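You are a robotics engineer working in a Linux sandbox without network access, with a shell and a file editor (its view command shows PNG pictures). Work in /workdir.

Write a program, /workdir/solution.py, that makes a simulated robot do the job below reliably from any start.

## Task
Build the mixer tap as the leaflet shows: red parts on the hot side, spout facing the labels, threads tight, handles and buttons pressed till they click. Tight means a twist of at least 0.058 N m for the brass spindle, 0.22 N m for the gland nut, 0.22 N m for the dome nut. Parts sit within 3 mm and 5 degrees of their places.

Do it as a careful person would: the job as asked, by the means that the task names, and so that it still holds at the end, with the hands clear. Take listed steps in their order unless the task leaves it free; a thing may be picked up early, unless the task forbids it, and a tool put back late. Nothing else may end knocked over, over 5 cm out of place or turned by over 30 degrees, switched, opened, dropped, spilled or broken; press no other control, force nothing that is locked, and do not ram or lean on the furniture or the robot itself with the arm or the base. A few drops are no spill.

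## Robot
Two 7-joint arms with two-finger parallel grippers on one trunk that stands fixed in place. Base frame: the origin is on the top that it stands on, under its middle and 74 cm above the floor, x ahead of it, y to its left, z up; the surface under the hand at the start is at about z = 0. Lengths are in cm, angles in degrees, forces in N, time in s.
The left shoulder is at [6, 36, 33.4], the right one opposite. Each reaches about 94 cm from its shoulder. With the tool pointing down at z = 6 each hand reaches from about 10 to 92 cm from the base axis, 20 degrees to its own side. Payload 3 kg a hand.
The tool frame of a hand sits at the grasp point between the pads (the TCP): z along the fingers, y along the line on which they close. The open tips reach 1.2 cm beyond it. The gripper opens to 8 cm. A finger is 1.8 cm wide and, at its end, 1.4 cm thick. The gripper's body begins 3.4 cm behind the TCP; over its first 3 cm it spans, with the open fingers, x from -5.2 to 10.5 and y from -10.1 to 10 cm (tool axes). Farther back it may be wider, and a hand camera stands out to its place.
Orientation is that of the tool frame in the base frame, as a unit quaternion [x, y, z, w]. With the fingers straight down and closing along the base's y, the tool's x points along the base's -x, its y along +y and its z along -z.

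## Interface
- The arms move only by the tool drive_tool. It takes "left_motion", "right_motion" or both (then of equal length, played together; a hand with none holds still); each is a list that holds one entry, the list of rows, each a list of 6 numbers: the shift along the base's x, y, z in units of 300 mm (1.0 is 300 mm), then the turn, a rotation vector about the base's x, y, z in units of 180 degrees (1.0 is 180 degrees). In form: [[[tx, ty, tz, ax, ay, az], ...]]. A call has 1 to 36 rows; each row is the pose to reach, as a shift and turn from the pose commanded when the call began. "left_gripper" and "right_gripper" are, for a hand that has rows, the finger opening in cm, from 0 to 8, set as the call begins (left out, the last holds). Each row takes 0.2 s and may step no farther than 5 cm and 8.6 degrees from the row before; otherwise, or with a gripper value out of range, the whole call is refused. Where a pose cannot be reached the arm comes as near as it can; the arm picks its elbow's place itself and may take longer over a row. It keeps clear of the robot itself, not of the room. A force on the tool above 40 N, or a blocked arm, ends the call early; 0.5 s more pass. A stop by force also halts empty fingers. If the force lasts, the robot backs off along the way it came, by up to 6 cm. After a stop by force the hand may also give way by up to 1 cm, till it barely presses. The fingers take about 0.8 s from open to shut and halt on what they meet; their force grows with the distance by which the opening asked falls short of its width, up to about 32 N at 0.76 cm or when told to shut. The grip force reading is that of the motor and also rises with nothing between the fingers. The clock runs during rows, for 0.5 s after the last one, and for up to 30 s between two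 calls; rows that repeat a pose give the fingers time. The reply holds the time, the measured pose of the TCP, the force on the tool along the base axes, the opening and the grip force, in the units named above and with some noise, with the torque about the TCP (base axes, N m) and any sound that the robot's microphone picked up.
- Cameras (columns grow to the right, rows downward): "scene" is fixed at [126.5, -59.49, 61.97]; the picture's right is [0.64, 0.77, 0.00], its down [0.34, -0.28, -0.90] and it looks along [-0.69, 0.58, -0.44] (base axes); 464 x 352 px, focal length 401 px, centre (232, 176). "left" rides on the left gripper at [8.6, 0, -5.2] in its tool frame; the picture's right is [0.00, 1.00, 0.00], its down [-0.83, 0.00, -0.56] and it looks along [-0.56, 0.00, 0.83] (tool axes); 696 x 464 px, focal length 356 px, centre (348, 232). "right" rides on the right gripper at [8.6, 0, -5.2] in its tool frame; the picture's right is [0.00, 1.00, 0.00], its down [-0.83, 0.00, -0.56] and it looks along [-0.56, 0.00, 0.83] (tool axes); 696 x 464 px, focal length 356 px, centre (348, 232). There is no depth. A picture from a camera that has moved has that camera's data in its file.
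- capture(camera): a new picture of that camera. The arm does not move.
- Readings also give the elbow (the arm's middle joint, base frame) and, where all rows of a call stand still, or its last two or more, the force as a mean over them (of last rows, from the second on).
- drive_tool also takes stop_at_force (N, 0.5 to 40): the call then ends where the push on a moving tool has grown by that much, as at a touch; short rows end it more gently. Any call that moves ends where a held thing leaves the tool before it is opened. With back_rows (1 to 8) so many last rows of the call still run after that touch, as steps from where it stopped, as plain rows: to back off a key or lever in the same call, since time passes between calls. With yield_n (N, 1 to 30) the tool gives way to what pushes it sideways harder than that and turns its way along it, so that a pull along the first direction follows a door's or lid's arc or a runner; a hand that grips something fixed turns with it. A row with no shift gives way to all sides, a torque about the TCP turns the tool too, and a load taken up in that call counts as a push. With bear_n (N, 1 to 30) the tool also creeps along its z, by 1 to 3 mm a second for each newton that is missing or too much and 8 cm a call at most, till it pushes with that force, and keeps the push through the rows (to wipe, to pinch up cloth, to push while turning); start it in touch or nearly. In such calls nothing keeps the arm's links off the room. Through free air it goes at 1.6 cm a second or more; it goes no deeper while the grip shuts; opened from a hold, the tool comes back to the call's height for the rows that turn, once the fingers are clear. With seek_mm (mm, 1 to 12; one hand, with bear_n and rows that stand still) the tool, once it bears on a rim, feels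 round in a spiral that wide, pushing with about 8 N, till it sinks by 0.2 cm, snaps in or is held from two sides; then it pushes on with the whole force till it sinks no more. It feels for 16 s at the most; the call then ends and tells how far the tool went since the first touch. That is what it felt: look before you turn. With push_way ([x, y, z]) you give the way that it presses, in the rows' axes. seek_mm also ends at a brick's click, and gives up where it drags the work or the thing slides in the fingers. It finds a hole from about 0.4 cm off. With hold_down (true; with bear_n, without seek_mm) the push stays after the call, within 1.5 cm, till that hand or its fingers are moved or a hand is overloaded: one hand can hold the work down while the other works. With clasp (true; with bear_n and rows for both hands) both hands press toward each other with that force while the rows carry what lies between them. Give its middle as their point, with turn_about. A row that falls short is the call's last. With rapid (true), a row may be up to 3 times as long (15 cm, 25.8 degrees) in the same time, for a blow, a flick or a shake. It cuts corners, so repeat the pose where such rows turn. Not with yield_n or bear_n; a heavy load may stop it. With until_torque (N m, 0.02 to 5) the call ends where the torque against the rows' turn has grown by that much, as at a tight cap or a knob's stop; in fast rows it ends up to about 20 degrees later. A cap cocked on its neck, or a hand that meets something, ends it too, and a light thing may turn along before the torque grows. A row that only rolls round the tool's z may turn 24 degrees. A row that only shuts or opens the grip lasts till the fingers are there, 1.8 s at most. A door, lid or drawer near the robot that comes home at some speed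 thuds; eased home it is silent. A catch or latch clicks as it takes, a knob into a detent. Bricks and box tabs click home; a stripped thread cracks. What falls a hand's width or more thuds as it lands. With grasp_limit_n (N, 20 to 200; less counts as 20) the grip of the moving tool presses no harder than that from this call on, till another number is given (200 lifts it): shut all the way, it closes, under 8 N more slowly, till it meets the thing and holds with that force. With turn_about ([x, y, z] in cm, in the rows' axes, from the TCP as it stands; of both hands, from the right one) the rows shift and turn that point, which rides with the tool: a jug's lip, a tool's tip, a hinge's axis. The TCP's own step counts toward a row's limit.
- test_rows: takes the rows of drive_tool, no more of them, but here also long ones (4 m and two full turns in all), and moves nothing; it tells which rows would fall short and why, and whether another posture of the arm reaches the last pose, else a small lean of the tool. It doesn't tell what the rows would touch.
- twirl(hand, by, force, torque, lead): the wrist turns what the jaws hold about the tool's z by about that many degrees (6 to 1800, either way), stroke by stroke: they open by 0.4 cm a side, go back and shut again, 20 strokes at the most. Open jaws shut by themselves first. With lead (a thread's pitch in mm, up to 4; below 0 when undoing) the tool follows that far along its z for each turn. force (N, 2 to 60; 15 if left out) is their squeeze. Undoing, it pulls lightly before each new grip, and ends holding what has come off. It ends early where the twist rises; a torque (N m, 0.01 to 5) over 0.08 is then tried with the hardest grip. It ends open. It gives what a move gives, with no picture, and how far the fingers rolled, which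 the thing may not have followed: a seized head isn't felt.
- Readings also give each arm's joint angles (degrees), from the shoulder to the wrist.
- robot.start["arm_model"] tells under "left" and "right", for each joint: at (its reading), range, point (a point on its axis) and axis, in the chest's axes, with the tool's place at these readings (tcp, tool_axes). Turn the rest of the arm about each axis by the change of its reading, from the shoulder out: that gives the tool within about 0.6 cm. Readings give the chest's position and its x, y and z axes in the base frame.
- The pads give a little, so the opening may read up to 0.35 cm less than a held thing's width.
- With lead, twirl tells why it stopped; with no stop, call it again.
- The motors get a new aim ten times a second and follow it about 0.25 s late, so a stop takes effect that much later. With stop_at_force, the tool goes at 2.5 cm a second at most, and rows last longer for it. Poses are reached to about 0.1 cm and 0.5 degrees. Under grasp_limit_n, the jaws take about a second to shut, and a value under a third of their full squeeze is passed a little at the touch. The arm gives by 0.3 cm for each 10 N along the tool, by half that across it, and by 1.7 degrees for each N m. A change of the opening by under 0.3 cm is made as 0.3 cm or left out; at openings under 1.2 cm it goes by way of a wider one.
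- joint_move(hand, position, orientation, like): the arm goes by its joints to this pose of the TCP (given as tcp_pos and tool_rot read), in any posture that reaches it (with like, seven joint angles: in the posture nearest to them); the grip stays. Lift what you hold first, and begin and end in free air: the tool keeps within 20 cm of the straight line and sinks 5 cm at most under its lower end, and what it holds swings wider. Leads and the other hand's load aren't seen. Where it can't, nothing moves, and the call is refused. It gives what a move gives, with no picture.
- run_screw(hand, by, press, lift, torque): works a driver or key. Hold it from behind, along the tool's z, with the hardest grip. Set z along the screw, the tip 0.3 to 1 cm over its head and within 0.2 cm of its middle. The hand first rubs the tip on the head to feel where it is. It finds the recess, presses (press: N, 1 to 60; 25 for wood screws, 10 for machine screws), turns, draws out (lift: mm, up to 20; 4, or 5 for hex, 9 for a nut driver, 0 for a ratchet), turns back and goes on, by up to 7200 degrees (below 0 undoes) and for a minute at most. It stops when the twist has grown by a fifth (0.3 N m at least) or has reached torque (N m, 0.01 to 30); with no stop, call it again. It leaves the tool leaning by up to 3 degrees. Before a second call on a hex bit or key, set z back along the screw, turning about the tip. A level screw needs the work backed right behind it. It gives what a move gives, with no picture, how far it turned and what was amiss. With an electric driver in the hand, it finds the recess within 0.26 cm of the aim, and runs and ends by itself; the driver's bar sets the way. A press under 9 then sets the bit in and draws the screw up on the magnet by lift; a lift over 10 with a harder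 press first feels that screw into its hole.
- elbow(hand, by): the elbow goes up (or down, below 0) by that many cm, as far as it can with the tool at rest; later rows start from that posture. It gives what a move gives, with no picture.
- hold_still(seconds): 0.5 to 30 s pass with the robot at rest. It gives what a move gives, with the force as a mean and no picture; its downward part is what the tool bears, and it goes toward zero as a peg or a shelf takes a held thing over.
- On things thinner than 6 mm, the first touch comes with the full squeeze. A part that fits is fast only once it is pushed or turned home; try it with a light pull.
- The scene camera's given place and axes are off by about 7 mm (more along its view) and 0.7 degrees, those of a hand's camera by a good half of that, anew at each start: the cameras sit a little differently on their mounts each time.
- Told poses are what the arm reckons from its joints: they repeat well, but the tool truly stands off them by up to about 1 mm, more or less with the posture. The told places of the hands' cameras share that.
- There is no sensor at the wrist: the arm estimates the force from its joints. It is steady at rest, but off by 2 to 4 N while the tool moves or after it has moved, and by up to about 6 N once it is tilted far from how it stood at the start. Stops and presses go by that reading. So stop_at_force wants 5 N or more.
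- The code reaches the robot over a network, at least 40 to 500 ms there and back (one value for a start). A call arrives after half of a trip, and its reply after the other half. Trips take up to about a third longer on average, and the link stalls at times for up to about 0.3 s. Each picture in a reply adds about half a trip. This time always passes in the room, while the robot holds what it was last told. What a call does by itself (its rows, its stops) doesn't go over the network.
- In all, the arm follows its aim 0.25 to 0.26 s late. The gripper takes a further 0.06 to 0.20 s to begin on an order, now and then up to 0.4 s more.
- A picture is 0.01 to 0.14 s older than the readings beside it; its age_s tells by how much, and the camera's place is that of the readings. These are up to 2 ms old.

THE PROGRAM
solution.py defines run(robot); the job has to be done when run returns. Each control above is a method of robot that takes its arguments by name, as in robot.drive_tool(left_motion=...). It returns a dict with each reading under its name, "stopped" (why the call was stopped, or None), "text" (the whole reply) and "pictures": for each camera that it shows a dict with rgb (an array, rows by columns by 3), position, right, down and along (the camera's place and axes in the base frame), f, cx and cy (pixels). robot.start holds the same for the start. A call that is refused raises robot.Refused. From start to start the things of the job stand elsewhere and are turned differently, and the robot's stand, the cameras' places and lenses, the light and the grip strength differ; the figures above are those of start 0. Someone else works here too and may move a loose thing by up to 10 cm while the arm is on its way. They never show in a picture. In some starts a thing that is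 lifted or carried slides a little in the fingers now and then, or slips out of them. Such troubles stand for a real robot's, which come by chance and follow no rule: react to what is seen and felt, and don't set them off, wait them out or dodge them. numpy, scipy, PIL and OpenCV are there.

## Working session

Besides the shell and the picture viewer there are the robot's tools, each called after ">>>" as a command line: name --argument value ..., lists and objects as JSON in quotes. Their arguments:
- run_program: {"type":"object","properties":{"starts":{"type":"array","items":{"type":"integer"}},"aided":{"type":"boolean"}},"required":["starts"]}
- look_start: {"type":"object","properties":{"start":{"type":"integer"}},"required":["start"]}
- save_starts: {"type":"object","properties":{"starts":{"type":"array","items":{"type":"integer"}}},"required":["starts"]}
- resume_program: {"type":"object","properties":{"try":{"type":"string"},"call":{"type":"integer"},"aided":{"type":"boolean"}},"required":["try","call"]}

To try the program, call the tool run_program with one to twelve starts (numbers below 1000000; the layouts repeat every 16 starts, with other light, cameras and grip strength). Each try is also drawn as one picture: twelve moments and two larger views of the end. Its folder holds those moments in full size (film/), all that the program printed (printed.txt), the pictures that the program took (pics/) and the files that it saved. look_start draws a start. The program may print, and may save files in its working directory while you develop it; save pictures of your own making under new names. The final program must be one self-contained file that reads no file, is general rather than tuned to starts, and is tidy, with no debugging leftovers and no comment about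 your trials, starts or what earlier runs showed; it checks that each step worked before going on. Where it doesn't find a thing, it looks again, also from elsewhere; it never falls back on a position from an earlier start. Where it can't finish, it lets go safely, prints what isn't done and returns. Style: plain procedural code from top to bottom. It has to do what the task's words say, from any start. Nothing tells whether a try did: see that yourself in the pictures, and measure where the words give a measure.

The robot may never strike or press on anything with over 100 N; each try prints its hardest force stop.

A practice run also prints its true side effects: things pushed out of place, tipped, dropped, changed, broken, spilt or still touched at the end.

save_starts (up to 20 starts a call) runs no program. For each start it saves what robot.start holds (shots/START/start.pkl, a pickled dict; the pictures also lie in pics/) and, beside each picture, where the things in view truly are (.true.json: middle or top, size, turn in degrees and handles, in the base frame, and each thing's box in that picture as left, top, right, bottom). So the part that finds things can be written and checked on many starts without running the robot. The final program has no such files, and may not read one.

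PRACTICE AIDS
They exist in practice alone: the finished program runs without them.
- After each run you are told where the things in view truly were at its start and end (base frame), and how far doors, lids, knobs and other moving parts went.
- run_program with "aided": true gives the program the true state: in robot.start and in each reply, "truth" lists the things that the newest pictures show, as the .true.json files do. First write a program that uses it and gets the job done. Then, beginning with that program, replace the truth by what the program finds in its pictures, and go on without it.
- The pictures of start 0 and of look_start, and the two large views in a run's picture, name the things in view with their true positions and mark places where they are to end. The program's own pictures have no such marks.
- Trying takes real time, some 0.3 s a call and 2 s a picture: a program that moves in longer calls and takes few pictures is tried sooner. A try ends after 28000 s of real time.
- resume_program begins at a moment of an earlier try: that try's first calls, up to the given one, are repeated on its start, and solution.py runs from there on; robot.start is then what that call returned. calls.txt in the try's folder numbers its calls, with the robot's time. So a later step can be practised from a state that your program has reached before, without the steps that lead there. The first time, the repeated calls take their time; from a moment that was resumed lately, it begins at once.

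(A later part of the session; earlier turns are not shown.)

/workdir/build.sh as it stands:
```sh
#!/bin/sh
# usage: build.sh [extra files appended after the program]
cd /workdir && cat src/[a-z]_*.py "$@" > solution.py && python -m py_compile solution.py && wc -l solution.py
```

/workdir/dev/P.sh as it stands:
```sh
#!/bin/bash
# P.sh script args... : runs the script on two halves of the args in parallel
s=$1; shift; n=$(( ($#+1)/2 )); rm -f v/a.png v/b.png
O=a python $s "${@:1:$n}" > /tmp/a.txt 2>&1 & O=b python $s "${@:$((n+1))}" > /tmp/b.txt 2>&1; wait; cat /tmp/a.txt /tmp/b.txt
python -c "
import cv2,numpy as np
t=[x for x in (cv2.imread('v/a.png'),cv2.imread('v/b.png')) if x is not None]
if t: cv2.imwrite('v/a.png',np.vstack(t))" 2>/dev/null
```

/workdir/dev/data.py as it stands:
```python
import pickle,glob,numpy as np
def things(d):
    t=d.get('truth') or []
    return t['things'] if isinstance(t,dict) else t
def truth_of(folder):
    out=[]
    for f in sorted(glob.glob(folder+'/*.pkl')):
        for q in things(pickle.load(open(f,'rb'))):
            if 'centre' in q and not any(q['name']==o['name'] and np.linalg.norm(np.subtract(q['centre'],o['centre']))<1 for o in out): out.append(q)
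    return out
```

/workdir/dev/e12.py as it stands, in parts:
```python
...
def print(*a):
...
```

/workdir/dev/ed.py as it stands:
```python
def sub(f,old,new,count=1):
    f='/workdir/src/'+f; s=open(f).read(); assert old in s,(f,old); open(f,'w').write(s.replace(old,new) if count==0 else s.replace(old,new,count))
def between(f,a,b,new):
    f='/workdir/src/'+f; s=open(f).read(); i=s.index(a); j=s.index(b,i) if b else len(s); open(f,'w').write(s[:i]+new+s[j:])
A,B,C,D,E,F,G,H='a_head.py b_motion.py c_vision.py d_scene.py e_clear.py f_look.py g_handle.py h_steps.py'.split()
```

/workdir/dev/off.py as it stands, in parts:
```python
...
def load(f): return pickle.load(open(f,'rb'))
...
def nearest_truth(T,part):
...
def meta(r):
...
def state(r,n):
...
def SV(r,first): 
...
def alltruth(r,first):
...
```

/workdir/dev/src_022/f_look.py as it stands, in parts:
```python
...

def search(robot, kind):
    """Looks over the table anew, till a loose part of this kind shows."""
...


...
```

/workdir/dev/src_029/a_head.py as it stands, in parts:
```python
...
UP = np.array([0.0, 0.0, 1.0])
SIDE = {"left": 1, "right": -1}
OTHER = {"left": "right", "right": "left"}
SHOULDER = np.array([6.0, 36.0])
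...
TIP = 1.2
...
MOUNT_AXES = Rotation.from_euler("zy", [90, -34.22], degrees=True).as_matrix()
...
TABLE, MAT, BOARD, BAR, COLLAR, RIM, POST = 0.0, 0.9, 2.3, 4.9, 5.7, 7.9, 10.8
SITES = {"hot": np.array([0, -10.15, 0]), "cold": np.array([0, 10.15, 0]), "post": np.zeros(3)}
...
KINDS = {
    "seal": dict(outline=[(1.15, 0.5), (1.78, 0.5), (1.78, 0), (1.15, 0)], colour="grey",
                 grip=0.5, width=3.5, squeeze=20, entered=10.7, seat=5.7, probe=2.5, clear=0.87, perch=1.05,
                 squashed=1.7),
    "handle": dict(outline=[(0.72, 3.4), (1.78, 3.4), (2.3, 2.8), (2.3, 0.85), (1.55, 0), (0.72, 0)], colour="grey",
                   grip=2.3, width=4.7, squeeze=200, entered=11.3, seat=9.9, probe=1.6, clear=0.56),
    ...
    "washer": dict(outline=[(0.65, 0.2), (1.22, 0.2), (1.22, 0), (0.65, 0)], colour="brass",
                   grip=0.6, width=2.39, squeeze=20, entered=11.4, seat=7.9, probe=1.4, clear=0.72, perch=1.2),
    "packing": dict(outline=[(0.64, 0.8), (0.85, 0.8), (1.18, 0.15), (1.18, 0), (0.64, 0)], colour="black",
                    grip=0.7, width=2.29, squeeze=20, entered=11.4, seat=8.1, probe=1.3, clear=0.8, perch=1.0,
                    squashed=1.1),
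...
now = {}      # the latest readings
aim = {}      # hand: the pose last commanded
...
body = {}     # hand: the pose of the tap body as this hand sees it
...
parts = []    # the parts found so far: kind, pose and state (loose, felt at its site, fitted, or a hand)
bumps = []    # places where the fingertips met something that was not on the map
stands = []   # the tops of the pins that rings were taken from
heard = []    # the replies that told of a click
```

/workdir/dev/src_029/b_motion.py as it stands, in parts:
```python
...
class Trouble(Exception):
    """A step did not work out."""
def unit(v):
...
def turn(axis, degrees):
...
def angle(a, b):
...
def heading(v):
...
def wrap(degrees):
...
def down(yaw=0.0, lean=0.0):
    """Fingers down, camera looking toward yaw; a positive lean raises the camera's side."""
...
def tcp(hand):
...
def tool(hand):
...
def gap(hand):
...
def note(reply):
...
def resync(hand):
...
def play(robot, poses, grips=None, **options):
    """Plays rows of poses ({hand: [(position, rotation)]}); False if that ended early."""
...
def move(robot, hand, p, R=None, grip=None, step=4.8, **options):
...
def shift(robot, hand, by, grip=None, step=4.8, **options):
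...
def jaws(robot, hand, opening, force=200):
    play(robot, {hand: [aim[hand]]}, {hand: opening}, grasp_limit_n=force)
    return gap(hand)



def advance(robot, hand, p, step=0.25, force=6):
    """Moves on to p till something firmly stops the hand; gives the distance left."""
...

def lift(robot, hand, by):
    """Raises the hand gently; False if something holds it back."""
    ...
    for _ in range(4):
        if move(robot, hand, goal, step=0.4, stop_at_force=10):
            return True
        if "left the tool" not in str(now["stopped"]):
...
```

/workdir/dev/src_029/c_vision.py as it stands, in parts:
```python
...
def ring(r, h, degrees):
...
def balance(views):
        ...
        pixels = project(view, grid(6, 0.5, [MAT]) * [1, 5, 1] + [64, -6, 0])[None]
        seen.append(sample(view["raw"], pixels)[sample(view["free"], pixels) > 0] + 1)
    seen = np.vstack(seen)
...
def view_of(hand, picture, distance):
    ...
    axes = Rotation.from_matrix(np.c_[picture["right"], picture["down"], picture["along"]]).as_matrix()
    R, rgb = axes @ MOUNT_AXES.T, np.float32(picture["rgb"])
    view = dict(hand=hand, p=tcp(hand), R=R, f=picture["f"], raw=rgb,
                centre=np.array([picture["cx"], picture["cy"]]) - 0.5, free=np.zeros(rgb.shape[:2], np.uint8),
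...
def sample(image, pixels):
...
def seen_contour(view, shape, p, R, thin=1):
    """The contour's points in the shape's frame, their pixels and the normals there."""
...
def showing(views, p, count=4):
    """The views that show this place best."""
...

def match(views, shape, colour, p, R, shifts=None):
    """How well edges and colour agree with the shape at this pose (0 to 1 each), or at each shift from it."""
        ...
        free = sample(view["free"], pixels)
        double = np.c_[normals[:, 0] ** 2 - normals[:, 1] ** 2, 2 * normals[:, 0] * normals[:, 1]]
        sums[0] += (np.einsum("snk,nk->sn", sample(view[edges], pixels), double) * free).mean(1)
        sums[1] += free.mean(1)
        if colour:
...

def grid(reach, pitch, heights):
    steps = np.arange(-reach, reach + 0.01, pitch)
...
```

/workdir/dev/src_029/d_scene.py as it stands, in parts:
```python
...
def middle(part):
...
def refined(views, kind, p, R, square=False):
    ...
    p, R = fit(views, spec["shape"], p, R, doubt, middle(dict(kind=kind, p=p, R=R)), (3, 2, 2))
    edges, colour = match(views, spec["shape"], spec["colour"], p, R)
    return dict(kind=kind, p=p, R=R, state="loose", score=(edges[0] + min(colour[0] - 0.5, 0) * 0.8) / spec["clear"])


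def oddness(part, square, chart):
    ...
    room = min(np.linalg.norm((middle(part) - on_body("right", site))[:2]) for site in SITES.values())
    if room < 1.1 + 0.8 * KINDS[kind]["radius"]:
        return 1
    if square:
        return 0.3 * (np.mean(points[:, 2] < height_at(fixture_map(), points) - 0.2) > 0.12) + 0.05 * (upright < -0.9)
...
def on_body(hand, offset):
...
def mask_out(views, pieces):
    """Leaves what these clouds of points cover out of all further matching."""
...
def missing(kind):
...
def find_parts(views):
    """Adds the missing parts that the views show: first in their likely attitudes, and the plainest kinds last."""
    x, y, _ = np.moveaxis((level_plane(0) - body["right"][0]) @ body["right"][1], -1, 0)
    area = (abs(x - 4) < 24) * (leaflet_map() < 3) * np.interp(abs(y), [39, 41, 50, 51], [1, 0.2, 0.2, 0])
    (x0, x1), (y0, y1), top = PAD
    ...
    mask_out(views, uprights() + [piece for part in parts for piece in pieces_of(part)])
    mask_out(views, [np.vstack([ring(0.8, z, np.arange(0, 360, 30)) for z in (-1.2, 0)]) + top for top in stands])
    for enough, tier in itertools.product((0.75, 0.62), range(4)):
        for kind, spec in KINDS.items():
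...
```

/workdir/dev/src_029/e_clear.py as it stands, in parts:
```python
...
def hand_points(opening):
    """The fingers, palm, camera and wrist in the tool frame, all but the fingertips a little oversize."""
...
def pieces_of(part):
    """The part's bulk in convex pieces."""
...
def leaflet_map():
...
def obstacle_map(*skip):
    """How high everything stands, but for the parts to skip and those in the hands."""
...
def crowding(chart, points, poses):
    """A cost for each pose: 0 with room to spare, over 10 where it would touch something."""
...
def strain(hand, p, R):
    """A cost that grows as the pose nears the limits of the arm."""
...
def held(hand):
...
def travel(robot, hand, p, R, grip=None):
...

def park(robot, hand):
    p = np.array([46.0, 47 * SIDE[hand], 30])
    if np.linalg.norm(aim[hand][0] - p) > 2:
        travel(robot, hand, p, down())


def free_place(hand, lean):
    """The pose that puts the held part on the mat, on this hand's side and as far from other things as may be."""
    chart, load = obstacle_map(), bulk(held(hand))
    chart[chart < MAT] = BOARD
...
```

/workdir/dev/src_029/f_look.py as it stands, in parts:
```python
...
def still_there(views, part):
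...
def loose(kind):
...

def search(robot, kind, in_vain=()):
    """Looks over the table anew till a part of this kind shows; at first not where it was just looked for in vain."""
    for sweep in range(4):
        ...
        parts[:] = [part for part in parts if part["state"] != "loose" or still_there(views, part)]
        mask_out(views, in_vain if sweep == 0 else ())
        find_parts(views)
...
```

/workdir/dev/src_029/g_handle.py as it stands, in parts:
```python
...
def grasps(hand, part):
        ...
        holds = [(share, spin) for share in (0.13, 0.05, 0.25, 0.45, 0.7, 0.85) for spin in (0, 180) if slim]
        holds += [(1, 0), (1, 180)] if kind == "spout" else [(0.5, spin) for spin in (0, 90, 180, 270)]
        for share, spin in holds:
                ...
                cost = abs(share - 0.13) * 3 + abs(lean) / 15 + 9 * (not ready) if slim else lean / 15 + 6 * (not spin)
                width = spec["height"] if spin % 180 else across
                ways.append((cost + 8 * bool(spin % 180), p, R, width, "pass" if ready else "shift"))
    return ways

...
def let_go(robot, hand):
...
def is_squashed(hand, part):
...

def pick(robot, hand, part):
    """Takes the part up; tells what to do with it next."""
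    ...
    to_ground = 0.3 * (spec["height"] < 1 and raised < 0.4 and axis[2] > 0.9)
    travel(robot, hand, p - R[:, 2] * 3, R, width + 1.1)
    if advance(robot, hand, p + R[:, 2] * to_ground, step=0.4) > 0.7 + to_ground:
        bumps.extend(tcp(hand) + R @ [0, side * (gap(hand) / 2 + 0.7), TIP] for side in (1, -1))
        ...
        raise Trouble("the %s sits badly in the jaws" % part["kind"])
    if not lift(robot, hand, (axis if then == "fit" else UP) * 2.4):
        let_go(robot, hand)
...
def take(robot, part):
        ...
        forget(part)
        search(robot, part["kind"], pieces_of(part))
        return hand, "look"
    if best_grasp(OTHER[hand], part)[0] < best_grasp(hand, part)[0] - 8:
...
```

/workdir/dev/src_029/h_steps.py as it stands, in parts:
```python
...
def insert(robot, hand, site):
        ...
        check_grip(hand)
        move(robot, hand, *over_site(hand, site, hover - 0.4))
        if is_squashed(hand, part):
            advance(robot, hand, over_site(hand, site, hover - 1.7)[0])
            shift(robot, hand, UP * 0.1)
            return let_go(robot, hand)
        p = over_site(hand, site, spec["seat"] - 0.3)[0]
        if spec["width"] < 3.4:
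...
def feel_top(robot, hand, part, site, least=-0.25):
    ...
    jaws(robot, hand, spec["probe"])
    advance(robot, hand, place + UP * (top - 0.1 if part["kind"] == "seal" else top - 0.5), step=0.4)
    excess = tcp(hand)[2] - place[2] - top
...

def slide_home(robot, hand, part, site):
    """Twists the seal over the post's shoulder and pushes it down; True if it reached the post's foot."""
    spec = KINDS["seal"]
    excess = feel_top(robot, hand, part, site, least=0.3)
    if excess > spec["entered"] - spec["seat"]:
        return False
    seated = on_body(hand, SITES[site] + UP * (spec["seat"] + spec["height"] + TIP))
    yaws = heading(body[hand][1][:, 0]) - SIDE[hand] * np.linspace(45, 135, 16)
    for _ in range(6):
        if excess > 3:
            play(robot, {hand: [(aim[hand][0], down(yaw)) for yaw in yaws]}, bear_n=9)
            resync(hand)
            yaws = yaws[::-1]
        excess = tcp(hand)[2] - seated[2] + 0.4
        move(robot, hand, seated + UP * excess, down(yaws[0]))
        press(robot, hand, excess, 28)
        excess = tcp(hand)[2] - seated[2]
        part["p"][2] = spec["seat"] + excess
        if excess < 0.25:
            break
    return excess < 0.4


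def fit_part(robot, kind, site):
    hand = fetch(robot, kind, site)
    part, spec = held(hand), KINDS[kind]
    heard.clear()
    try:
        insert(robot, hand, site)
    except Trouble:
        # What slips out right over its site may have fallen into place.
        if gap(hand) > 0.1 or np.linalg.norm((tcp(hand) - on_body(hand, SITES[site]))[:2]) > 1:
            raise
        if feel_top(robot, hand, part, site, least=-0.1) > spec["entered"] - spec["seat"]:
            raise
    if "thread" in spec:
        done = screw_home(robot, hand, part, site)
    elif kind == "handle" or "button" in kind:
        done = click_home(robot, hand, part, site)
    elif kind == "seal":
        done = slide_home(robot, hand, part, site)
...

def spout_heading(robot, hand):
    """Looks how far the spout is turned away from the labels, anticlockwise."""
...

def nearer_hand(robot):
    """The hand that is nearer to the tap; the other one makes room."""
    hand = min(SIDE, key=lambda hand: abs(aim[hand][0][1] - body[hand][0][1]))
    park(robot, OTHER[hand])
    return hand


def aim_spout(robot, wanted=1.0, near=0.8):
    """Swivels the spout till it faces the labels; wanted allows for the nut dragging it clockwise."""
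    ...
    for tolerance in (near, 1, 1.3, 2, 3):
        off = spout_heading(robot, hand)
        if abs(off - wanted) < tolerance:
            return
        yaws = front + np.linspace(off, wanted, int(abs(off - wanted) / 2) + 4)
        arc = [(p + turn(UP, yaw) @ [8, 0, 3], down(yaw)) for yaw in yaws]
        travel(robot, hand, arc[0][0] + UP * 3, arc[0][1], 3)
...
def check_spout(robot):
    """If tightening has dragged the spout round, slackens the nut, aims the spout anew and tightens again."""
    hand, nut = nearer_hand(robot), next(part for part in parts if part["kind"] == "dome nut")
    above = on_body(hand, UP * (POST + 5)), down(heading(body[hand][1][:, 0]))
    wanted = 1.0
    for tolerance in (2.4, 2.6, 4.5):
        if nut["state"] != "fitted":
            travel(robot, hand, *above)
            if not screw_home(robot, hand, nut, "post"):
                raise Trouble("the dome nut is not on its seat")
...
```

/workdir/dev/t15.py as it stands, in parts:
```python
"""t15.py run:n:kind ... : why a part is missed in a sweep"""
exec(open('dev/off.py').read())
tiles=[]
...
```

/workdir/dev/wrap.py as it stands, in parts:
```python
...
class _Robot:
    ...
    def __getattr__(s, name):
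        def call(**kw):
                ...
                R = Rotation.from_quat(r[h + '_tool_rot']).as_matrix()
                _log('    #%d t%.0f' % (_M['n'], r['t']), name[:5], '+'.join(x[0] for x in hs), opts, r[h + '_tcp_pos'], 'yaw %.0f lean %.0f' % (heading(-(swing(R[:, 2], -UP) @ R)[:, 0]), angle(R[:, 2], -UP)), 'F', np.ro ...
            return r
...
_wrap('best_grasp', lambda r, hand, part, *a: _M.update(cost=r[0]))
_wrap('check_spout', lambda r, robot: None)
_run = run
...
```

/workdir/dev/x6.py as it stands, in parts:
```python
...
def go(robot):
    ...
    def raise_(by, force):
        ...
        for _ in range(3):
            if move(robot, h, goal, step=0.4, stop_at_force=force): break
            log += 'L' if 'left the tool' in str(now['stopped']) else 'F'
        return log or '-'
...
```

View /workdir/runs/026_start64/film.png

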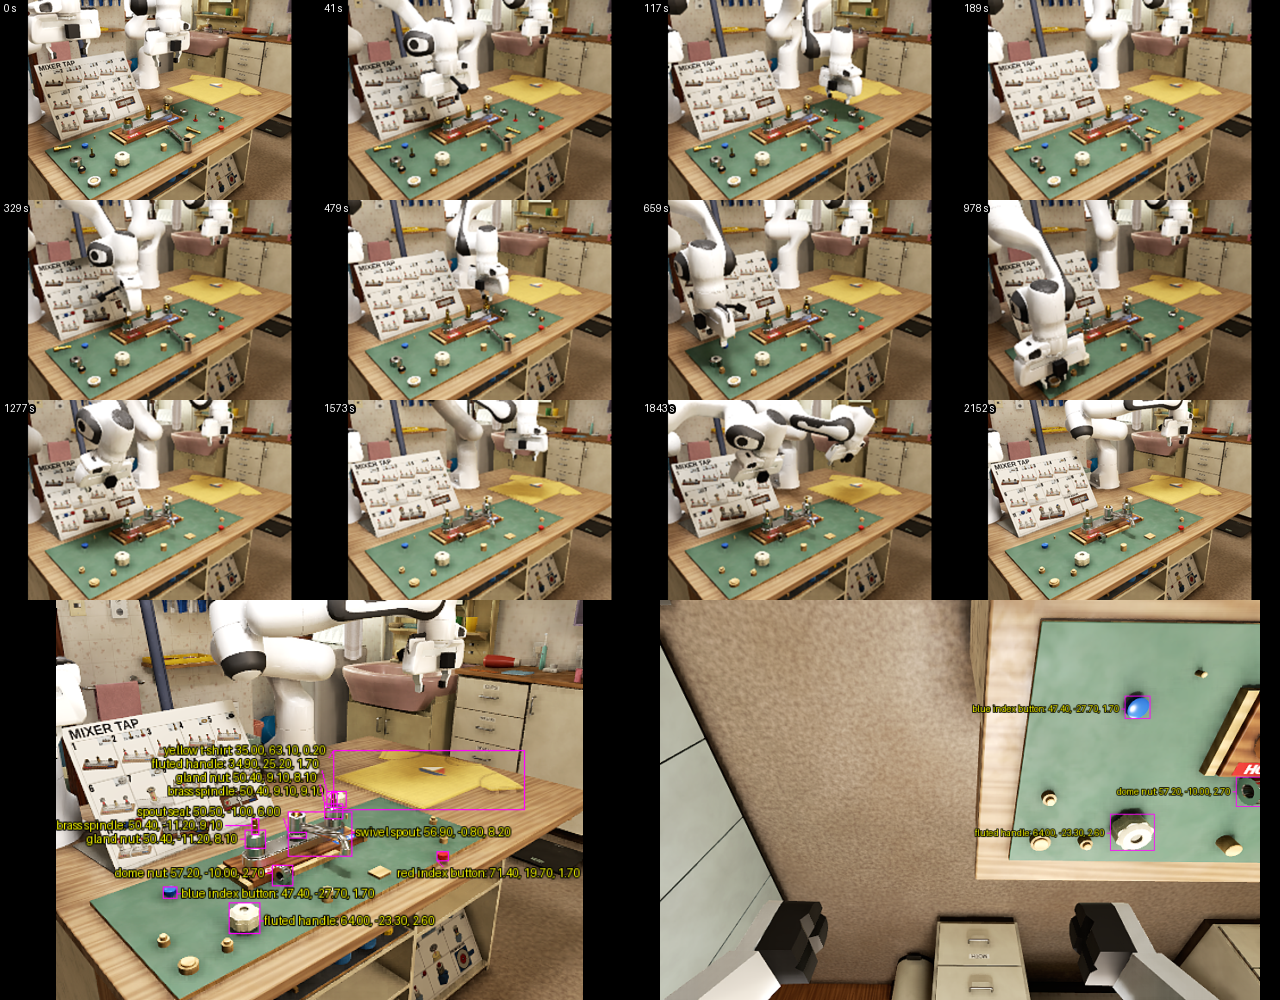

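```bash
cd /workdir; cat > /tmp/e1.py <<'EOF'
exec(open('dev/ed.py').read())
# seal
sub(A,'grip=0.5, width=3.5, squeeze=20','grip=0.7, width=3.5, squeeze=20')
sub(A,'seat=7.9, probe=1.4','seat=7.9, probe=1.6')
sub(A,'seat=8.1, probe=1.3','seat=8.1, probe=1.5')
sub(B,'''def lift(robot, hand, by):''','''def settle(robot, hand, p):
    """Goes to a place near by, and makes up for the friction that keeps the hand just beside it."""
    goal = np.array(p)
    for _ in range(4):
        move(robot, hand, goal, step=0.4)
        miss = (p - tcp(hand)) * [1, 1, 0]
        if np.linalg.norm(miss) < 0.04:
            break
        goal += 0.7 * miss


def lift(robot, hand, by, force=10):''')
sub(B,'step=0.4, stop_at_force=10):\n            return True','step=0.4, stop_at_force=force):\n            return True')
sub(B,'    return gap(hand)\n\n\n\ndef advance','    return gap(hand)\n\n\ndef advance')
sub(G,'if not lift(robot, hand, (axis if then == "fit" else UP) * 2.4):','if not lift(robot, hand, (axis if then == "fit" else UP) * 2.4, 18 if "squashed" in spec else 10):')
sub(H,'''        move(robot, hand, *over_site(hand, site, hover - 0.4))
        if is_squashed(hand, part):
            advance(robot, hand, over_site(hand, site, hover - 1.7)[0])
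            shift(robot, hand, UP * 0.1)
            return let_go(robot, hand)
''','''        p, R = over_site(hand, site, hover - 0.4)
        move(robot, hand, p, R)
        if is_squashed(hand, part):
            settle(robot, hand, p - UP * 0.3)
            advance(robot, hand, p - UP * 1.3)
            settle(robot, hand, np.append(p[:2], tcp(hand)[2] + 0.08))
            return let_go(robot, hand)
''')
sub(H,'place + UP * (top - 0.1 if part["kind"] == "seal" else top - 0.5)','place + UP * (top - 0.5)')
between(H,'def slide_home(','def spout_heading','''def slide_home(robot, hand, part, site):
    """Levels the seal, twists it over the post's shoulder and pushes it down; True if it reached the post's foot."""
    spec = KINDS["seal"]
    yaws = heading(body[hand][1][:, 0]) - SIDE[hand] * np.linspace(45, 135, 16)
    if not held(hand) and part["state"] != "felt":
        # It may hang from the top of the post by one side; lifting the other side lets it fall flat.
        jaws(robot, hand, spec["width"] + 1.4)
        advance(robot, hand, on_body(hand, SITES[site] + UP * (POST - 0.9)), step=0.6)
        jaws(robot, hand, spec["width"] - 0.2, 20)
        shift(robot, hand, UP * 1.2, step=0.3)
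        jaws(robot, hand, spec["width"] + 1.4)
    excess = feel_top(robot, hand, part, site)
    if excess > spec["entered"] - spec["seat"]:
        return False
    seated = on_body(hand, SITES[site] + UP * (spec["seat"] + spec["height"] + TIP))
    for _ in range(6):
        if excess < 0.25:
            break
        if excess > 3:
            play(robot, {hand: [(aim[hand][0], down(yaw)) for yaw in yaws]}, bear_n=9)
            resync(hand)
            yaws = yaws[::-1]
        excess = tcp(hand)[2] - seated[2] + 0.4
        move(robot, hand, seated + UP * excess, down(yaws[0]))
        press(robot, hand, excess, 28)
        excess = tcp(hand)[2] - seated[2]
        part["p"][2] = spec["seat"] + excess
    move(robot, hand, seated + UP * 5, step=1)
    move(robot, hand, seated + UP * 5, down(yaws[-1]))
    return feel_top(robot, hand, part, site) < 0.4


def bring(robot, kind, site):
    """Gets a part of this kind started on its site; gives the hand that is there and the part."""
    hand = fetch(robot, kind, site)
    part, spec = held(hand), KINDS[kind]
    heard.clear()
    try:
        insert(robot, hand, site)
    except Trouble:
        # What slips out right over its site may have fallen into place.
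        if gap(hand) > 0.1 or np.linalg.norm((tcp(hand) - on_body(hand, SITES[site]))[:2]) > 1:
            raise
        if feel_top(robot, hand, part, site, least=-0.1) > spec["entered"] - spec["seat"]:
            raise
    return hand, part


def go_over(robot, site):
    """Brings the nearer hand, empty, over a site; gives that hand."""
    hand = nearer_hand(robot)
    above = on_body(hand, SITES[site] + UP * (stack_height(site) + 4))
    travel(robot, hand, above, down(heading(body[hand][1][:, 0])))
    return hand


def fit_part(robot, kind, site):
    """One of the leaflet's steps. A part that did not get home is tried once more before it is taken off again."""
    part = next((part for part in loose(kind) if part.pop("retry", False)), None)
    if part:
        hand = go_over(robot, site)
    else:
        hand, part = bring(robot, kind, site)
        part["retry"] = True
    spec = KINDS[kind]
    if "thread" in spec:
        done = screw_home(robot, hand, part, site)
    elif kind == "handle" or "button" in kind:
        done = click_home(robot, hand, part, site)
    elif kind == "seal":
        done = slide_home(robot, hand, part, site)
    else:
        if kind == "spout" and held(hand):
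            press(robot, hand, foot_height(hand) - spec["seat"], 15)
        done = feel_top(robot, hand, part, site) < (0.45 if kind == "spout" else 0.2)
    shift(robot, hand, UP * 2, step=1)
    if not done:
        raise Trouble("the %s is not on its seat" % kind)
    part["state"] = "fitted"
    bumps.clear()


''')
sub(H,'''    part = next((part for part in loose(kind) if part.pop("retry", False)), None)
''','''    part = next((part for part in loose(kind) if part.pop("retry", False) and part["state"] == "felt"), None)
''')
between(H,'def nearer_hand','def aim_spout','')
sub(H,'def go_over(','''def nearer_hand(robot):
    """The hand that is nearer to the tap; the other one makes room."""
    hand = min(SIDE, key=lambda hand: abs(aim[hand][0][1] - body[hand][0][1]))
    park(robot, OTHER[hand])
    return hand


def go_over(''')
sub(H,'''    hand, nut = nearer_hand(robot), next(part for part in parts if part["kind"] == "dome nut")
    above = on_body(hand, UP * (POST + 5)), down(heading(body[hand][1][:, 0]))
''','''    nut = next(part for part in parts if part["kind"] == "dome nut")
''')
sub(H,'''            travel(robot, hand, *above)
            if not screw_home''','''            hand = go_over(robot, "post")
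            if not screw_home''')
sub(H,'''        off = spout_heading(robot, hand)
        if abs(off) < tolerance:
            return
        travel(robot, hand, *above)
''','''        off = spout_heading(robot, nearer_hand(robot))
        if abs(off) < tolerance:
            return
        hand = go_over(robot, "post")
''')
# elbow
sub(E,'''def park(robot, hand):
    p = np.array([46.0, 47 * SIDE[hand], 30])
    if np.linalg.norm(aim[hand][0] - p) > 2:
        travel(robot, hand, p, down())
''','''def park(robot, hand):
    """Takes the hand out of the other one's way, and raises its elbow if that has sunk to one side."""
    p, shoulder = np.array([46.0, 47 * SIDE[hand], 30]), SHOULDER * [1, SIDE[hand]]
    if np.linalg.norm(aim[hand][0] - p) > 2:
        travel(robot, hand, p, down())
        sideways = turn(UP, heading(p[:2] - shoulder))[:2, 1]
        if abs((now[hand + "_elbow"][:2] - shoulder) @ sideways) > 8:
            note(robot.elbow(hand=hand, by=30))
''')
# stands
sub(D,'''    mask_out(views, [np.vstack([ring(0.8, z, np.arange(0, 360, 30)) for z in (-1.2, 0)]) + top for top in stands])
''','')
sub(D,'''    if room < 1.1 + 0.8 * KINDS[kind]["radius"]:
        return 1
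''','''    on_stand = any(np.linalg.norm((middle(part) - top)[:2]) < 1.2 for top in stands)
    if room < 1.1 + 0.8 * KINDS[kind]["radius"] or on_stand and kind == "dome nut":
        return 1
''')
# oblique grasps
sub(G,'[(0.5, spin) for spin in (0, 90, 180, 270)]','[(0.5, spin) for spin in range(0, 360, 30)]')
sub(G,'''                width = spec["height"] if spin % 180 else across
                ways.append((cost + 8 * bool(spin % 180), p, R, width, "pass" if ready else "shift"))
''','''                width = round(abs(turn(UP, spin)[0, :2]) @ [across, spec["height"]], 2)
                cost += 8 * bool(spin % 180) + 5 * bool(spin % 90)
                ways.append((cost, p, R, width, "pass" if ready else "shift"))
''')
# centring
sub(G,'def pick(robot','''def centre(robot, hand, part, p, R):
    """Shuts the jaws once across the way they will take the part, if there is room: that puts it right under p."""
    opening = KINDS[part["kind"]]["width"] + 1.6
    poses = [(p, turn(UP, spin) @ R) for spin in (-90, 90, -70, 70, -110, 110)]
    costs = crowding(obstacle_map(part), hand_points(opening), poses) + [strain(hand, *pose) for pose in poses]
    costs += [0, 0, 2, 2, 2, 2]
    if costs.min() < 10:
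        travel(robot, hand, p + UP * 3, poses[costs.argmin()][1], opening)
        if advance(robot, hand, p, step=0.5) < 0.7:
            jaws(robot, hand, 0, 20)
            jaws(robot, hand, opening)
        shift(robot, hand, UP * 3, step=1.5)


def pick(robot''')
sub(G,'''    travel(robot, hand, p - R[:, 2] * 3, R, width + 1.1)
''','''    if part["kind"] == "dome nut" and then == "fit":
        centre(robot, hand, part, p, R)  # it mirrors the mat, so pictures place it poorly
    travel(robot, hand, p - R[:, 2] * 3, R, width + 1.1)
''')
# memory
sub(C,'''    R, rgb = axes @ MOUNT_AXES.T, np.float32(picture["rgb"])
    view = dict(hand=hand, p=tcp(hand), R=R, f=picture["f"], raw=rgb,''','''    R, rgb = axes @ MOUNT_AXES.T, np.float32(picture["rgb"])
    view = dict(hand=hand, p=tcp(hand), R=R, f=picture["f"], raw=np.uint8(picture["rgb"]),''')
sub(C,'seen.append(sample(view["raw"], pixels)[sample(view["free"], pixels) > 0] + 1)','seen.append(sample(view["raw"], pixels)[sample(view["free"], pixels) > 0] + 1.0)')
EOF
python /tmp/e1.py; ./build.sh; cat > dev/t18.py <<'EOF'
"""isotropy of the support of true and false readings in sweeps"""
exec(open('dev/off.py').read())
def iso(views,shape,p,R):
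    tot=weak=model=n=0
    for view in views:
        _,pixels,normals=seen_contour(view,shape,p,R)
        double=np.c_[normals[:,0]**2-normals[:,1]**2,2*normals[:,0]*normals[:,1]]
        free=sample(view['free'],pixels[None])[0]
        agree=(sample(view['edges'],pixels[None])[0]*double).sum(1)*free
        way=unit(np.clip(agree,0,1)@double); w=(1-double@way)/2*free
        tot+=agree.sum(); weak+=agree@w; model+=w.sum(); n+=free.sum()
    return tot/max(n,1),weak/max(model,1),weak/len(views)
_ts=try_spot; REC=[]
def try_spot(views,chart,kind,spot,*a):
    p=_ts(views,chart,kind,spot,*a)
    if p and p['score']>.62: REC.append((p,iso(showing(views,spot,3),KINDS[kind]['shape'],p['p'],p['R'])))
    return p
for a in sys.argv[1:]:
    r=a.split(':')[0]; M=meta(r)
    for n in [int(x) for x in a.split(':')[1:]]:
        S=SV(r,n); T=alltruth(r,n)
        if n==1: state(r,[k for k in M if M[k]['parts']][0]); parts.clear()
        parts[:] = [part for part in parts if part["state"] != "loose" or still_there(S, part)]
        REC.clear(); _m=missing; want=[k for k in KINDS if missing(k)]
        if n>1: missing=lambda k: k in want
        find_parts(S); missing=_m; seen=set()
        for p,i in REC:
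            key=(p['kind'],*np.round(middle(p)[:2]/2))
            if key in seen: continue
            seen.add(key); print('T' if nearest_truth(T,p)[0]<1.5 else 'F',p['kind'].replace(' ','_'),r,n,'%.2f'%p['score'],'%.0f'%angle(p['R'][:,2],UP),'%.2f %.2f %.1f'%i,middle(p))
EOF
python - <<'EOF'
import pickle
for r in (64,66,67,76,78,79,65,77):
    M=pickle.load(open('/workdir/runs/026_start%d/views.pkl'%r,'rb')); print(r,[m['n'] for m in M if m['d']==29][::12])
EOF
```

```text
1577 solution.py
64 [2, 392, 417, 442, 467, 492, 517, 542, 590, 615, 640, 665, 690, 741, 766, 791, 816, 841, 865, 890]
66 [2, 430, 454, 474, 500, 520]
67 [2, 189, 214, 239, 264, 284, 309, 329, 349, 374, 399, 419, 444, 469, 489, 514, 539, 559, 584, 609, 629, 654, 679, 699, 724, 749]
76 [2, 278, 391]
78 [2, 375]
79 [2, 279]
65 [2, 307]
77 [2, 298]
```

```bash
cd /workdir; export OMP_NUM_THREADS=1; time (dev/P.sh dev/t18.py 026_64:1:391:416:441 026_66:1:429:473 026_76:1:277:390 026_67:1:188:213:238 026_78:1:374 026_79:1:278 026_77:1:297 > /tmp/iso.txt); grep -v '^[TF] ' /tmp/iso.txt | tail -5; echo FALSE; grep '^F' /tmp/iso.txt | awk '$5>0.66' | sort -k2,2 -k5,5nr | cut -c1-90 | head -70; echo TRUE; grep '^T' /tmp/iso.txt | awk '{r=$8/$7; if(r<0.75) print r,$0}' | sort -n | cut -c1-100 | head -40; grep -c '^T' /tmp/iso.txt
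```

```text
Still running in the background as job /tmp/bash_jobs.1000/d7ed43273e40 (pid 6390).
```

```bash
cat /tmp/bash_jobs.1000/d7ed43273e40/stdout
```

```text
FALSE
F dome_nut 026_64 416 0.98 85 0.58 0.09 2.9 [54.29  9.53  3.59]
F dome_nut 026_76 390 0.97 85 0.57 0.35 10.8 [54.28  5.05  3.84]
F dome_nut 026_64 391 0.93 82 0.57 -0.12 -3.5 [ 34.9  -24.55   1.38]
F dome_nut 026_78 374 0.93 64 0.55 -0.05 -1.4 [ 77.26 -29.35   1.65]
F dome_nut 026_78 374 0.91 64 0.54 -0.09 -2.8 [ 77.37 -21.49   1.41]
F dome_nut 026_64 416 0.90 81 0.55 -0.19 -6.6 [ 35.06 -25.05   1.67]
F dome_nut 026_78 374 0.90 64 0.53 -0.05 -1.4 [ 77.15 -28.32   1.87]
F dome_nut 026_64 391 0.88 85 0.55 0.11 5.9 [ 47.25 -16.56   2.33]
F dome_nut 026_78 374 0.88 64 0.57 -0.03 -0.5 [ 77.11 -24.88   1.96]
F dome_nut 026_64 391 0.87 64 0.52 -0.05 -1.7 [ 77.32 -26.08   1.49]
F dome_nut 026_78 374 0.87 64 0.56 -0.03 -0.6 [ 77.4  -26.02   1.38]
F dome_nut 026_64 391 0.86 84 0.54 -0.14 -2.4 [53.95  5.54  4.09]
F dome_nut 026_76 390 0.86 96 0.51 0.03 0.8 [ 49.28 -11.33   6.06]
F dome_nut 026_64 391 0.84 64 0.50 -0.09 -2.8 [ 77.34 -22.66   1.54]
F dome_nut 026_78 374 0.81 64 0.48 -0.07 -2.1 [76.94 12.85  2.23]
F dome_nut 026_64 391 0.80 83 0.52 0.14 5.5 [54.29 10.37  3.59]
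F dome_nut 026_64 416 0.79 0 0.44 0.38 34.3 [ 66.67 -35.01   1.9 ]
F dome_nut 026_64 441 0.79 0 0.44 0.39 34.1 [ 66.75 -35.     1.9 ]
F dome_nut 026_78 374 0.79 64 0.47 -0.09 -2.6 [77.19 -2.33  1.65]
F dome_nut 026_64 391 0.78 0 0.47 0.39 37.6 [ 66.82 -35.2    1.9 ]
F dome_nut 026_78 374 0.78 63 0.47 -0.05 -1.6 [ 77.34 -45.5    1.56]
F dome_nut 026_64 416 0.73 85 0.45 0.15 5.6 [54.29  8.8   3.54]
F dome_nut 026_78 374 0.71 64 0.43 -0.06 -1.9 [ 77.29 -41.74   1.67]
F dome_nut 026_78 374 0.71 89 0.43 0.08 4.0 [54.22  3.75  3.56]
F dome_nut 026_66 1 0.70 86 0.43 0.08 4.4 [54.46  5.34  3.79]
F dome_nut 026_64 441 0.69 92 0.54 0.31 14.3 [54.45 10.03  3.9 ]
F dome_nut 026_64 391 0.68 147 0.45 0.38 36.2 [50.96 -3.54  6.31]
F dome_nut 026_64 391 0.68 80 0.44 -0.11 -3.3 [34.28 -7.52  1.62]
F dome_nut 026_66 1 0.67 86 0.59 0.19 4.7 [54.44  3.29  3.69]
F dome_nut 026_78 374 0.67 64 0.41 -0.09 -2.9 [ 76.93 -40.4    2.38]
F gland_nut 026_79 278 0.88 84 0.57 0.06 3.1 [54.01  2.68  3.66]
F gland_nut 026_76 277 0.78 84 0.52 0.06 3.0 [54.04  3.46  3.74]
F gland_nut 026_79 278 0.67 84 0.47 0.00 0.1 [54.02  3.58  3.53]
F packing 026_77 297 0.76 104 0.69 -0.17 -1.8 [ 32.66 -17.64   1.17]
F packing 026_77 1 0.73 0 0.59 0.51 46.9 [ 54.16 -43.41   1.3 ]
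F packing 026_78 1 0.68 0 0.55 0.47 41.5 [ 63.46 -35.24   1.3 ]
F spindle 026_64 1 0.67 96 0.40 0.21 20.4 [48.79 40.49  0.79]
F spout 026_66 429 0.84 86 0.55 -0.13 -6.9 [49.85 -3.35  6.19]
F spout 026_66 473 0.80 82 0.52 -0.05 -3.1 [50.03 -9.39  6.72]
F spout 026_77 297 0.69 79 0.39 -0.15 -16.3 [ 32.18 -16.69   1.86]
F washer 026_67 213 1.06 70 0.84 0.38 0.4 [38.2  34.53  1.49]
F washer 026_67 213 0.93 70 0.72 0.10 0.1 [31.45 34.46  1.49]
F washer 026_67 238 0.86 74 0.71 -0.05 -0.2 [40.19 36.26  1.47]
F washer 026_67 238 0.81 73 0.64 -0.07 -0.7 [42.66 36.27  1.53]
F washer 026_67 213 0.68 63 0.54 -0.15 -3.2 [46.07 34.72  0.62]
F washer 026_67 213 0.68 63 0.59 -0.10 -2.0 [41.51 34.62  0.95]
F washer 026_67 213 0.67 63 0.60 -0.12 -1.4 [36.14 34.39  1.51]
TRUE
0.431373 T spindle 026_66 1 0.85 96 0.51 0.22 19.9 [59.18  7.62  1.69]
0.442308 T spindle 026_77 1 0.87 96 0.52 0.23 20.5 [43.27  4.67  1.69]
0.461538 T spindle 026_79 1 0.86 96 0.52 0.24 22.1 [45.88 17.92  1.69]
0.480769 T spindle 026_67 1 0.85 96 0.52 0.25 20.7 [ 40.38 -33.78   1.69]
0.596154 T spindle 026_78 1 0.86 96 0.52 0.31 27.7 [ 44.07 -42.09   1.69]
0.625 T spindle 026_76 1 0.93 96 0.56 0.35 34.4 [ 63.01 -43.14   1.53]
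0.649123 T spindle 026_79 1 0.94 96 0.57 0.37 34.9 [ 53.42 -34.26   1.69]
0.65 T spindle 026_66 1 1.00 96 0.60 0.39 36.3 [ 53.07 -38.05   1.69]
0.659574 T spout 026_64 1 0.87 4 0.47 0.31 71.6 [71.98 -1.53  2.69]
0.661017 T spindle 026_64 1 0.98 96 0.59 0.39 33.3 [ 43.49 -34.16   1.69]
0.666667 T spindle 026_77 1 0.77 96 0.48 0.32 26.5 [ 42.52 -33.48   1.69]
0.679245 T spout 026_66 1 0.99 3 0.53 0.36 81.3 [ 62.16 -20.21   2.66]
0.685185 T spindle 026_76 1 0.89 96 0.54 0.37 32.8 [40.91 12.99  1.69]
0.690476 T spout 026_77 1 0.76 10 0.42 0.29 66.9 [74.05 -8.13  2.38]
0.705882 T spindle 026_64 1 0.82 96 0.51 0.36 28.8 [65.49  9.73  1.69]
0.717949 T dome_nut 026_64 441 0.63 26 0.39 0.28 26.6 [ 57.27 -10.32   2.99]
0.724138 T spindle 026_67 1 0.93 96 0.58 0.42 31.8 [49.85 12.95  1.69]
0.730769 T spout 026_77 297 0.95 1 0.52 0.38 82.8 [73.61 -7.59  1.74]
0.742857 T dome_nut 026_67 1 0.63 0 0.35 0.26 24.9 [69.77 33.08  1.  ]
135
```

```bash
cd /workdir; cat > /tmp/e2.py <<'EOF'
exec(open('dev/ed.py').read())
sub(C,'''        double = np.c_[normals[:, 0] ** 2 - normals[:, 1] ** 2, 2 * normals[:, 0] * normals[:, 1]]
        sums[0] += (np.einsum("snk,nk->sn", sample(view[edges], pixels), double) * free).mean(1)
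''','''        sums[0] += (np.einsum("snk,nk->sn", sample(view[edges], pixels), doubled(normals)) * free).mean(1)
''')
sub(C,'def match(views','''def doubled(directions):
    """The directions at twice their angle, as in an edge map: opposite ones become the same."""
    x, y = directions.T
    return np.c_[x * x - y * y, 2 * x * y]


def match(views''')
sub(C,'def grid(','''def crosswise(views, shape, p, R):
    """How well the edges agree with the shape across their main direction: about 0 on a mere straight line."""
    agreeing = expected = 0
    for view in views:
        _, pixels, normals = seen_contour(view, shape, p, R)
        free, ways = sample(view["free"], pixels[None])[0], doubled(normals)
        agreement = (sample(view["edges"], pixels[None])[0] * ways).sum(1) * free
        weights = (1 - ways @ unit(np.maximum(agreement, 0) @ ways)) / 2 * free
        agreeing += agreement @ weights
        expected += weights.sum()
    return agreeing / max(expected, 12 * len(views))


def grid(''')
sub(D,'''    edges, colour = match(views, spec["shape"], spec["colour"], p, R)
    return dict(kind=kind, p=p, R=R, state="loose", score=(edges[0] + min(colour[0] - 0.5, 0) * 0.8) / spec["clear"])
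''','''    (edges,), (colour,) = match(views, spec["shape"], spec["colour"], p, R)
    lacking = 0.8 * max(0, 0.5 - colour) + 2.5 * max(0, 0.38 * edges - crosswise(views, spec["shape"], p, R))
    return dict(kind=kind, p=p, R=R, state="loose", score=(edges - lacking) / spec["clear"])
''')
sub(D,'area = (abs(x - 4) < 24) * (leaflet_map() < 3) *','area = (abs(x - 3) < 23) * (leaflet_map() == 0) *')
sub(A,'stands = []   #','blanks = []   # the bulks of parts that a close look did not find where they seemed to be\nstands = []   #')
sub(F,'def search(robot, kind, in_vain=()):','def search(robot, kind):')
sub(F,'at first not where it was just looked for in vain."""','at first not where it was looked for in vain."""')
sub(F,'mask_out(views, in_vain if sweep == 0 else ())','mask_out(views, blanks if sweep % 2 == 0 else ())')
sub(G,'''        search(robot, part["kind"], pieces_of(part))
''','''        blanks.extend(pieces_of(part))
        search(robot, part["kind"])
''')
sub(H,'''    bumps.clear()
''','''    bumps.clear()
    blanks.clear()
''')
s=open('dev/wrap.py').read()
s=s.replace("""'gap %.2f' % r[h + '_finger_gap'], extra)""","""'gap %.2f' % r[h + '_finger_gap'], 'E%.0f' % ((np.array(r[h + '_elbow'][:2]) - SHOULDER * [1, SIDE[h]]) @ turn(UP, heading(np.array(r[h + '_tcp_pos'][:2]) - SHOULDER * [1, SIDE[h]]))[:2, 1]), extra)""")
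s=s.replace("_wrap('check_spout'","_wrap('settle', lambda r, robot, hand, p: _log('  SETTLE', (tcp(hand) - p) @ tool(hand)))\n_wrap('check_spout'")
open('dev/wrap.py','w').write(s)
EOF
python /tmp/e2.py; ./build.sh; export OMP_NUM_THREADS=1; time dev/P.sh dev/t11.py 026_64 026_65 026_66 026_70 026_73 026_75 026_76 026_77 026_78 026_79 2>&1 | grep -v "none$" | cut -c1-150
```

```text
1599 solution.py
026_64 93 spindle d [ 0.15 -0.16  0.01] tilt 96 hd 24 96 sc 0.72 at [65.6, 9.6, 1.7]
026_64 126 spindle d [0.07 0.03 0.15] tilt 95 hd 79 96 sc 0.70 at [43.5, -34.1, 1.7]
026_64 372 dome nut d [ 0.26 -0.51  0.  ] tilt 0 hd -14 0 sc 0.89 at [61.0, 27.8, 1.9]
026_64 711 dome nut d [ 0.03  0.01 -0.07] tilt 89 hd 101 90 sc 0.71 at [57.2, -10.0, 2.7]
026_64 720 dome nut d [ 0.04 -0.01 -0.06] tilt 89 hd 103 90 sc 0.62 at [57.2, -10.0, 2.7]
026_64 729 dome nut d [ 0.07 -0.01 -0.04] tilt 90 hd 102 90 sc 0.60 at [57.2, -10.0, 2.7]
026_65 428 handle d [ 0.01 -0.   -0.  ] tilt 0 hd 18 0 sc 0.67 at [47.2, -37.7, 2.6]
026_66 92 spindle d [ 0.02 -0.    0.23] tilt 95 hd 114 96 sc 0.76 at [53.1, -38.1, 1.7]
026_70 308 seal d [-0.    0.02  0.18] tilt 14 hd 16 15 sc 0.71 at [67.4, -39.9, 2.3]
026_70 321 seal d [0.05 0.06 0.14] tilt 31 hd 19 32 sc 0.72 at [67.9, -39.7, 2.1]
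026_70 366 spout d [-0.   -0.15 -0.3 ] tilt 5 hd -64 7 sc 0.79 at [72.0, -11.1, 2.5]
026_70 404 dome nut d [ 0.25 -0.22  0.02] tilt 26 hd 131 22 sc 0.91 at [72.4, 9.3, 1.6]
026_73 323 spout d [-0.3  -0.18  0.29] tilt 2 hd 147 1 sc 0.81 at [69.0, -12.2, 2.4]
026_73 363 dome nut d [ 0.28 -0.14 -0.06] tilt 24 hd 142 20 sc 0.95 at [72.7, 15.4, 1.5]
valve      n10 mean [-0.   -0.03 -0.    1.06] sd [0.05 0.03 0.   0.07] min sc 0.89
washer     n10 mean [ 0.01 -0.03  0.    1.02] sd [0.03 0.04 0.   0.05] min sc 0.94
packing    n10 mean [ 0.01 -0.06  0.01  0.88] sd [0.05 0.02 0.03 0.08] min sc 0.75
gland nut  n10 mean [-0.   -0.03  0.04  0.92] sd [0.04 0.03 0.04 0.04] min sc 0.86
seal       n11 mean [ 0.01 -0.08  0.03  0.93] sd [0.02 0.06 0.05 0.04] min sc 0.87
spout      n4 mean [-0.07 -0.01 -0.09  1.  ] sd [0.02 0.11 0.06 0.05] min sc 0.91
spindle    n7 mean [ 0.02 -0.03  0.02  0.97] sd [0.06 0.03 0.04 0.12] min sc 0.81
dome nut   n3 mean [-0.03 -0.02 -0.    0.88] sd [0.05 0.05 0.01 0.05] min sc 0.83
handle     n6 mean [-0.01 -0.02  0.    0.87] sd [0.06 0.03 0.   0.05] min sc 0.76
button     n6 mean [-0.02 -0.04  0.03  1.12] sd [0.02 0.04 0.01 0.02] min sc 1.09
time each 1.3
026_76 198 packing d [0.05 0.02 0.  ] tilt 0 hd -74 0 sc 0.70 at [59.5, -40.0, 2.3]
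026_76 476 spout d [ 0.06  0.09 -0.28] tilt 1 hd -35 3 sc 0.89 at [51.9, -33.9, 2.9]
026_76 503 dome nut d [ 0.04 -0.12 -0.14] tilt 8 hd 33 18 sc 0.90 at [72.8, 27.6, 1.5]
026_76 559 handle d [-0.03 -0.19  0.31] tilt 24 hd 176 30 sc 0.75 at [38.7, 31.8, 2.2]
026_76 573 handle d [ 0.17  0.14 -0.  ] tilt 0 hd -41 0 sc 0.68 at [52.7, -34.1, 2.6]
026_77 153 spindle d [-0.06 -0.05 -0.22] tilt 96 hd 75 96 sc 0.77 at [43.2, 4.6, 1.7]
026_77 222 washer d [-0.03  0.03 -0.22] tilt 2 hd -96 0 sc 0.73 at [67.0, 16.5, 2.2]
026_78 128 spindle d [0.03 0.04 0.25] tilt 96 hd -101 96 sc 0.79 at [44.1, -42.1, 1.7]
026_78 322 spout d [-0.21 -0.11  0.01] tilt 4 hd -170 3 sc 1.12 at [66.2, -4.9, 2.9]
026_79 352 spout d [-0.07  0.13  0.3 ] tilt 3 hd 117 0 sc 0.91 at [69.8, -7.0, 3.1]
026_79 391 dome nut d [0.01 0.11 0.  ] tilt 0 hd -42 0 sc 0.59 at [54.5, 30.3, 1.9]
valve      n10 mean [-0.02 -0.03 -0.    1.02] sd [0.04 0.04 0.   0.08] min sc 0.86
spindle    n11 mean [-0.02  0.01  0.02  0.95] sd [0.07 0.05 0.04 0.13] min sc 0.77
washer     n9 mean [-0.   -0.03  0.01  1.01] sd [0.03 0.05 0.04 0.07] min sc 0.87
packing    n9 mean [-0.01 -0.05  0.02  0.87] sd [0.02 0.04 0.03 0.06] min sc 0.77
gland nut  n10 mean [-0.01 -0.02  0.07  0.93] sd [0.02 0.03 0.06 0.04] min sc 0.87
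seal       n16 mean [ 0.04 -0.01  0.02  0.92] sd [0.07 0.05 0.04 0.06] min sc 0.82
spout      n1 mean [-0.07  0.09 -0.14  0.93] sd [0. 0. 0. 0.] min sc 0.93
handle     n5 mean [ 0.02 -0.03  0.    0.83] sd [0.05 0.03 0.   0.05] min sc 0.75
button     n6 mean [ 0.01 -0.03  0.03  1.06] sd [0.05 0.05 0.   0.07] min sc 0.98
dome nut   n2 mean [-0.08  0.08 -0.    0.78] sd [0.07 0.11 0.   0.03] min sc 0.75
time each 1.2
real	2m23.641s
user	4m21.127s
sys	0m1.022s
```

```bash
cd /workdir; export OMP_NUM_THREADS=1; K=dome V=1 python dev/t11.py 026_65 026_66 026_70 026_73 026_76 026_78 026_79 022_* 2>&1 | cut -c1-130 | head -30; python dev/v1.py 026_79:391:dome 026_64:372:dome 026_65:$(grep -m1 -oP 'LOCATE #\K\d+(?= True dome)' runs/026_start65/log.txt):dome 026_78:$(grep -m1 -oP 'LOCATE #\K\d+(?= True dome)' runs/026_start78/log.txt):dome
```

```text
026_65 396 dome nut d [ 0.04 -0.08 -0.01] tilt 3 hd -171 0 sc 0.95 at [69.8, 36.1, 1.9]
026_70 404 dome nut d [ 0.25 -0.22  0.02] tilt 26 hd 131 22 sc 0.91 at [72.4, 9.3, 1.6]
026_70 417 dome nut d [-0.07  0.04 -0.  ] tilt 0 hd 131 0 sc 0.86 at [52.8, 21.1, 1.9]
026_73 363 dome nut d [ 0.28 -0.14 -0.06] tilt 24 hd 142 20 sc 0.95 at [72.7, 15.4, 1.5]
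026_73 376 dome nut d [-0.08 -0.02  0.  ] tilt 0 hd 128 0 sc 0.83 at [49.2, 23.0, 1.9]
026_76 503 dome nut d [ 0.04 -0.12 -0.14] tilt 8 hd 33 18 sc 0.90 at [72.8, 27.6, 1.5]
026_78 363 dome nut d [-0.15 -0.03  0.  ] tilt 0 hd 18 0 sc 0.81 at [65.1, 29.0, 1.9]
026_78 372 dome nut none
026_78 396 dome nut d [-0.01  0.19 -0.  ] tilt 0 hd -129 0 sc 0.75 at [61.7, 21.1, 1.9]
026_79 391 dome nut d [0.01 0.11 0.  ] tilt 0 hd -42 0 sc 0.59 at [54.5, 30.3, 1.9]
Traceback (most recent call last):
  File "/workdir/dev/t11.py", line 14, in <module>
    for n,kind in samples(r):
                  ~~~~~~~^^^
  File "/workdir/dev/t11.py", line 5, in samples
    for l in open(RUN(r)+'/log.txt'):
             ~~~~^^^^^^^^^^^^^^^^^^^
FileNotFoundError: [Errno 2] No such file or directory: '/workdir/runs/022_start*/log.txt'
026_79:391:dome [[0.26, 0.84], [0.47, 0.74]]
026_64:372:dome [[0.38, 0.6], [0.53, 0.56]]
026_65:396:dome [[0.53, 0.74], [0.55, 0.71]]
026_78:363:dome [[0.32, 0.71], [0.52, 0.66]]
```

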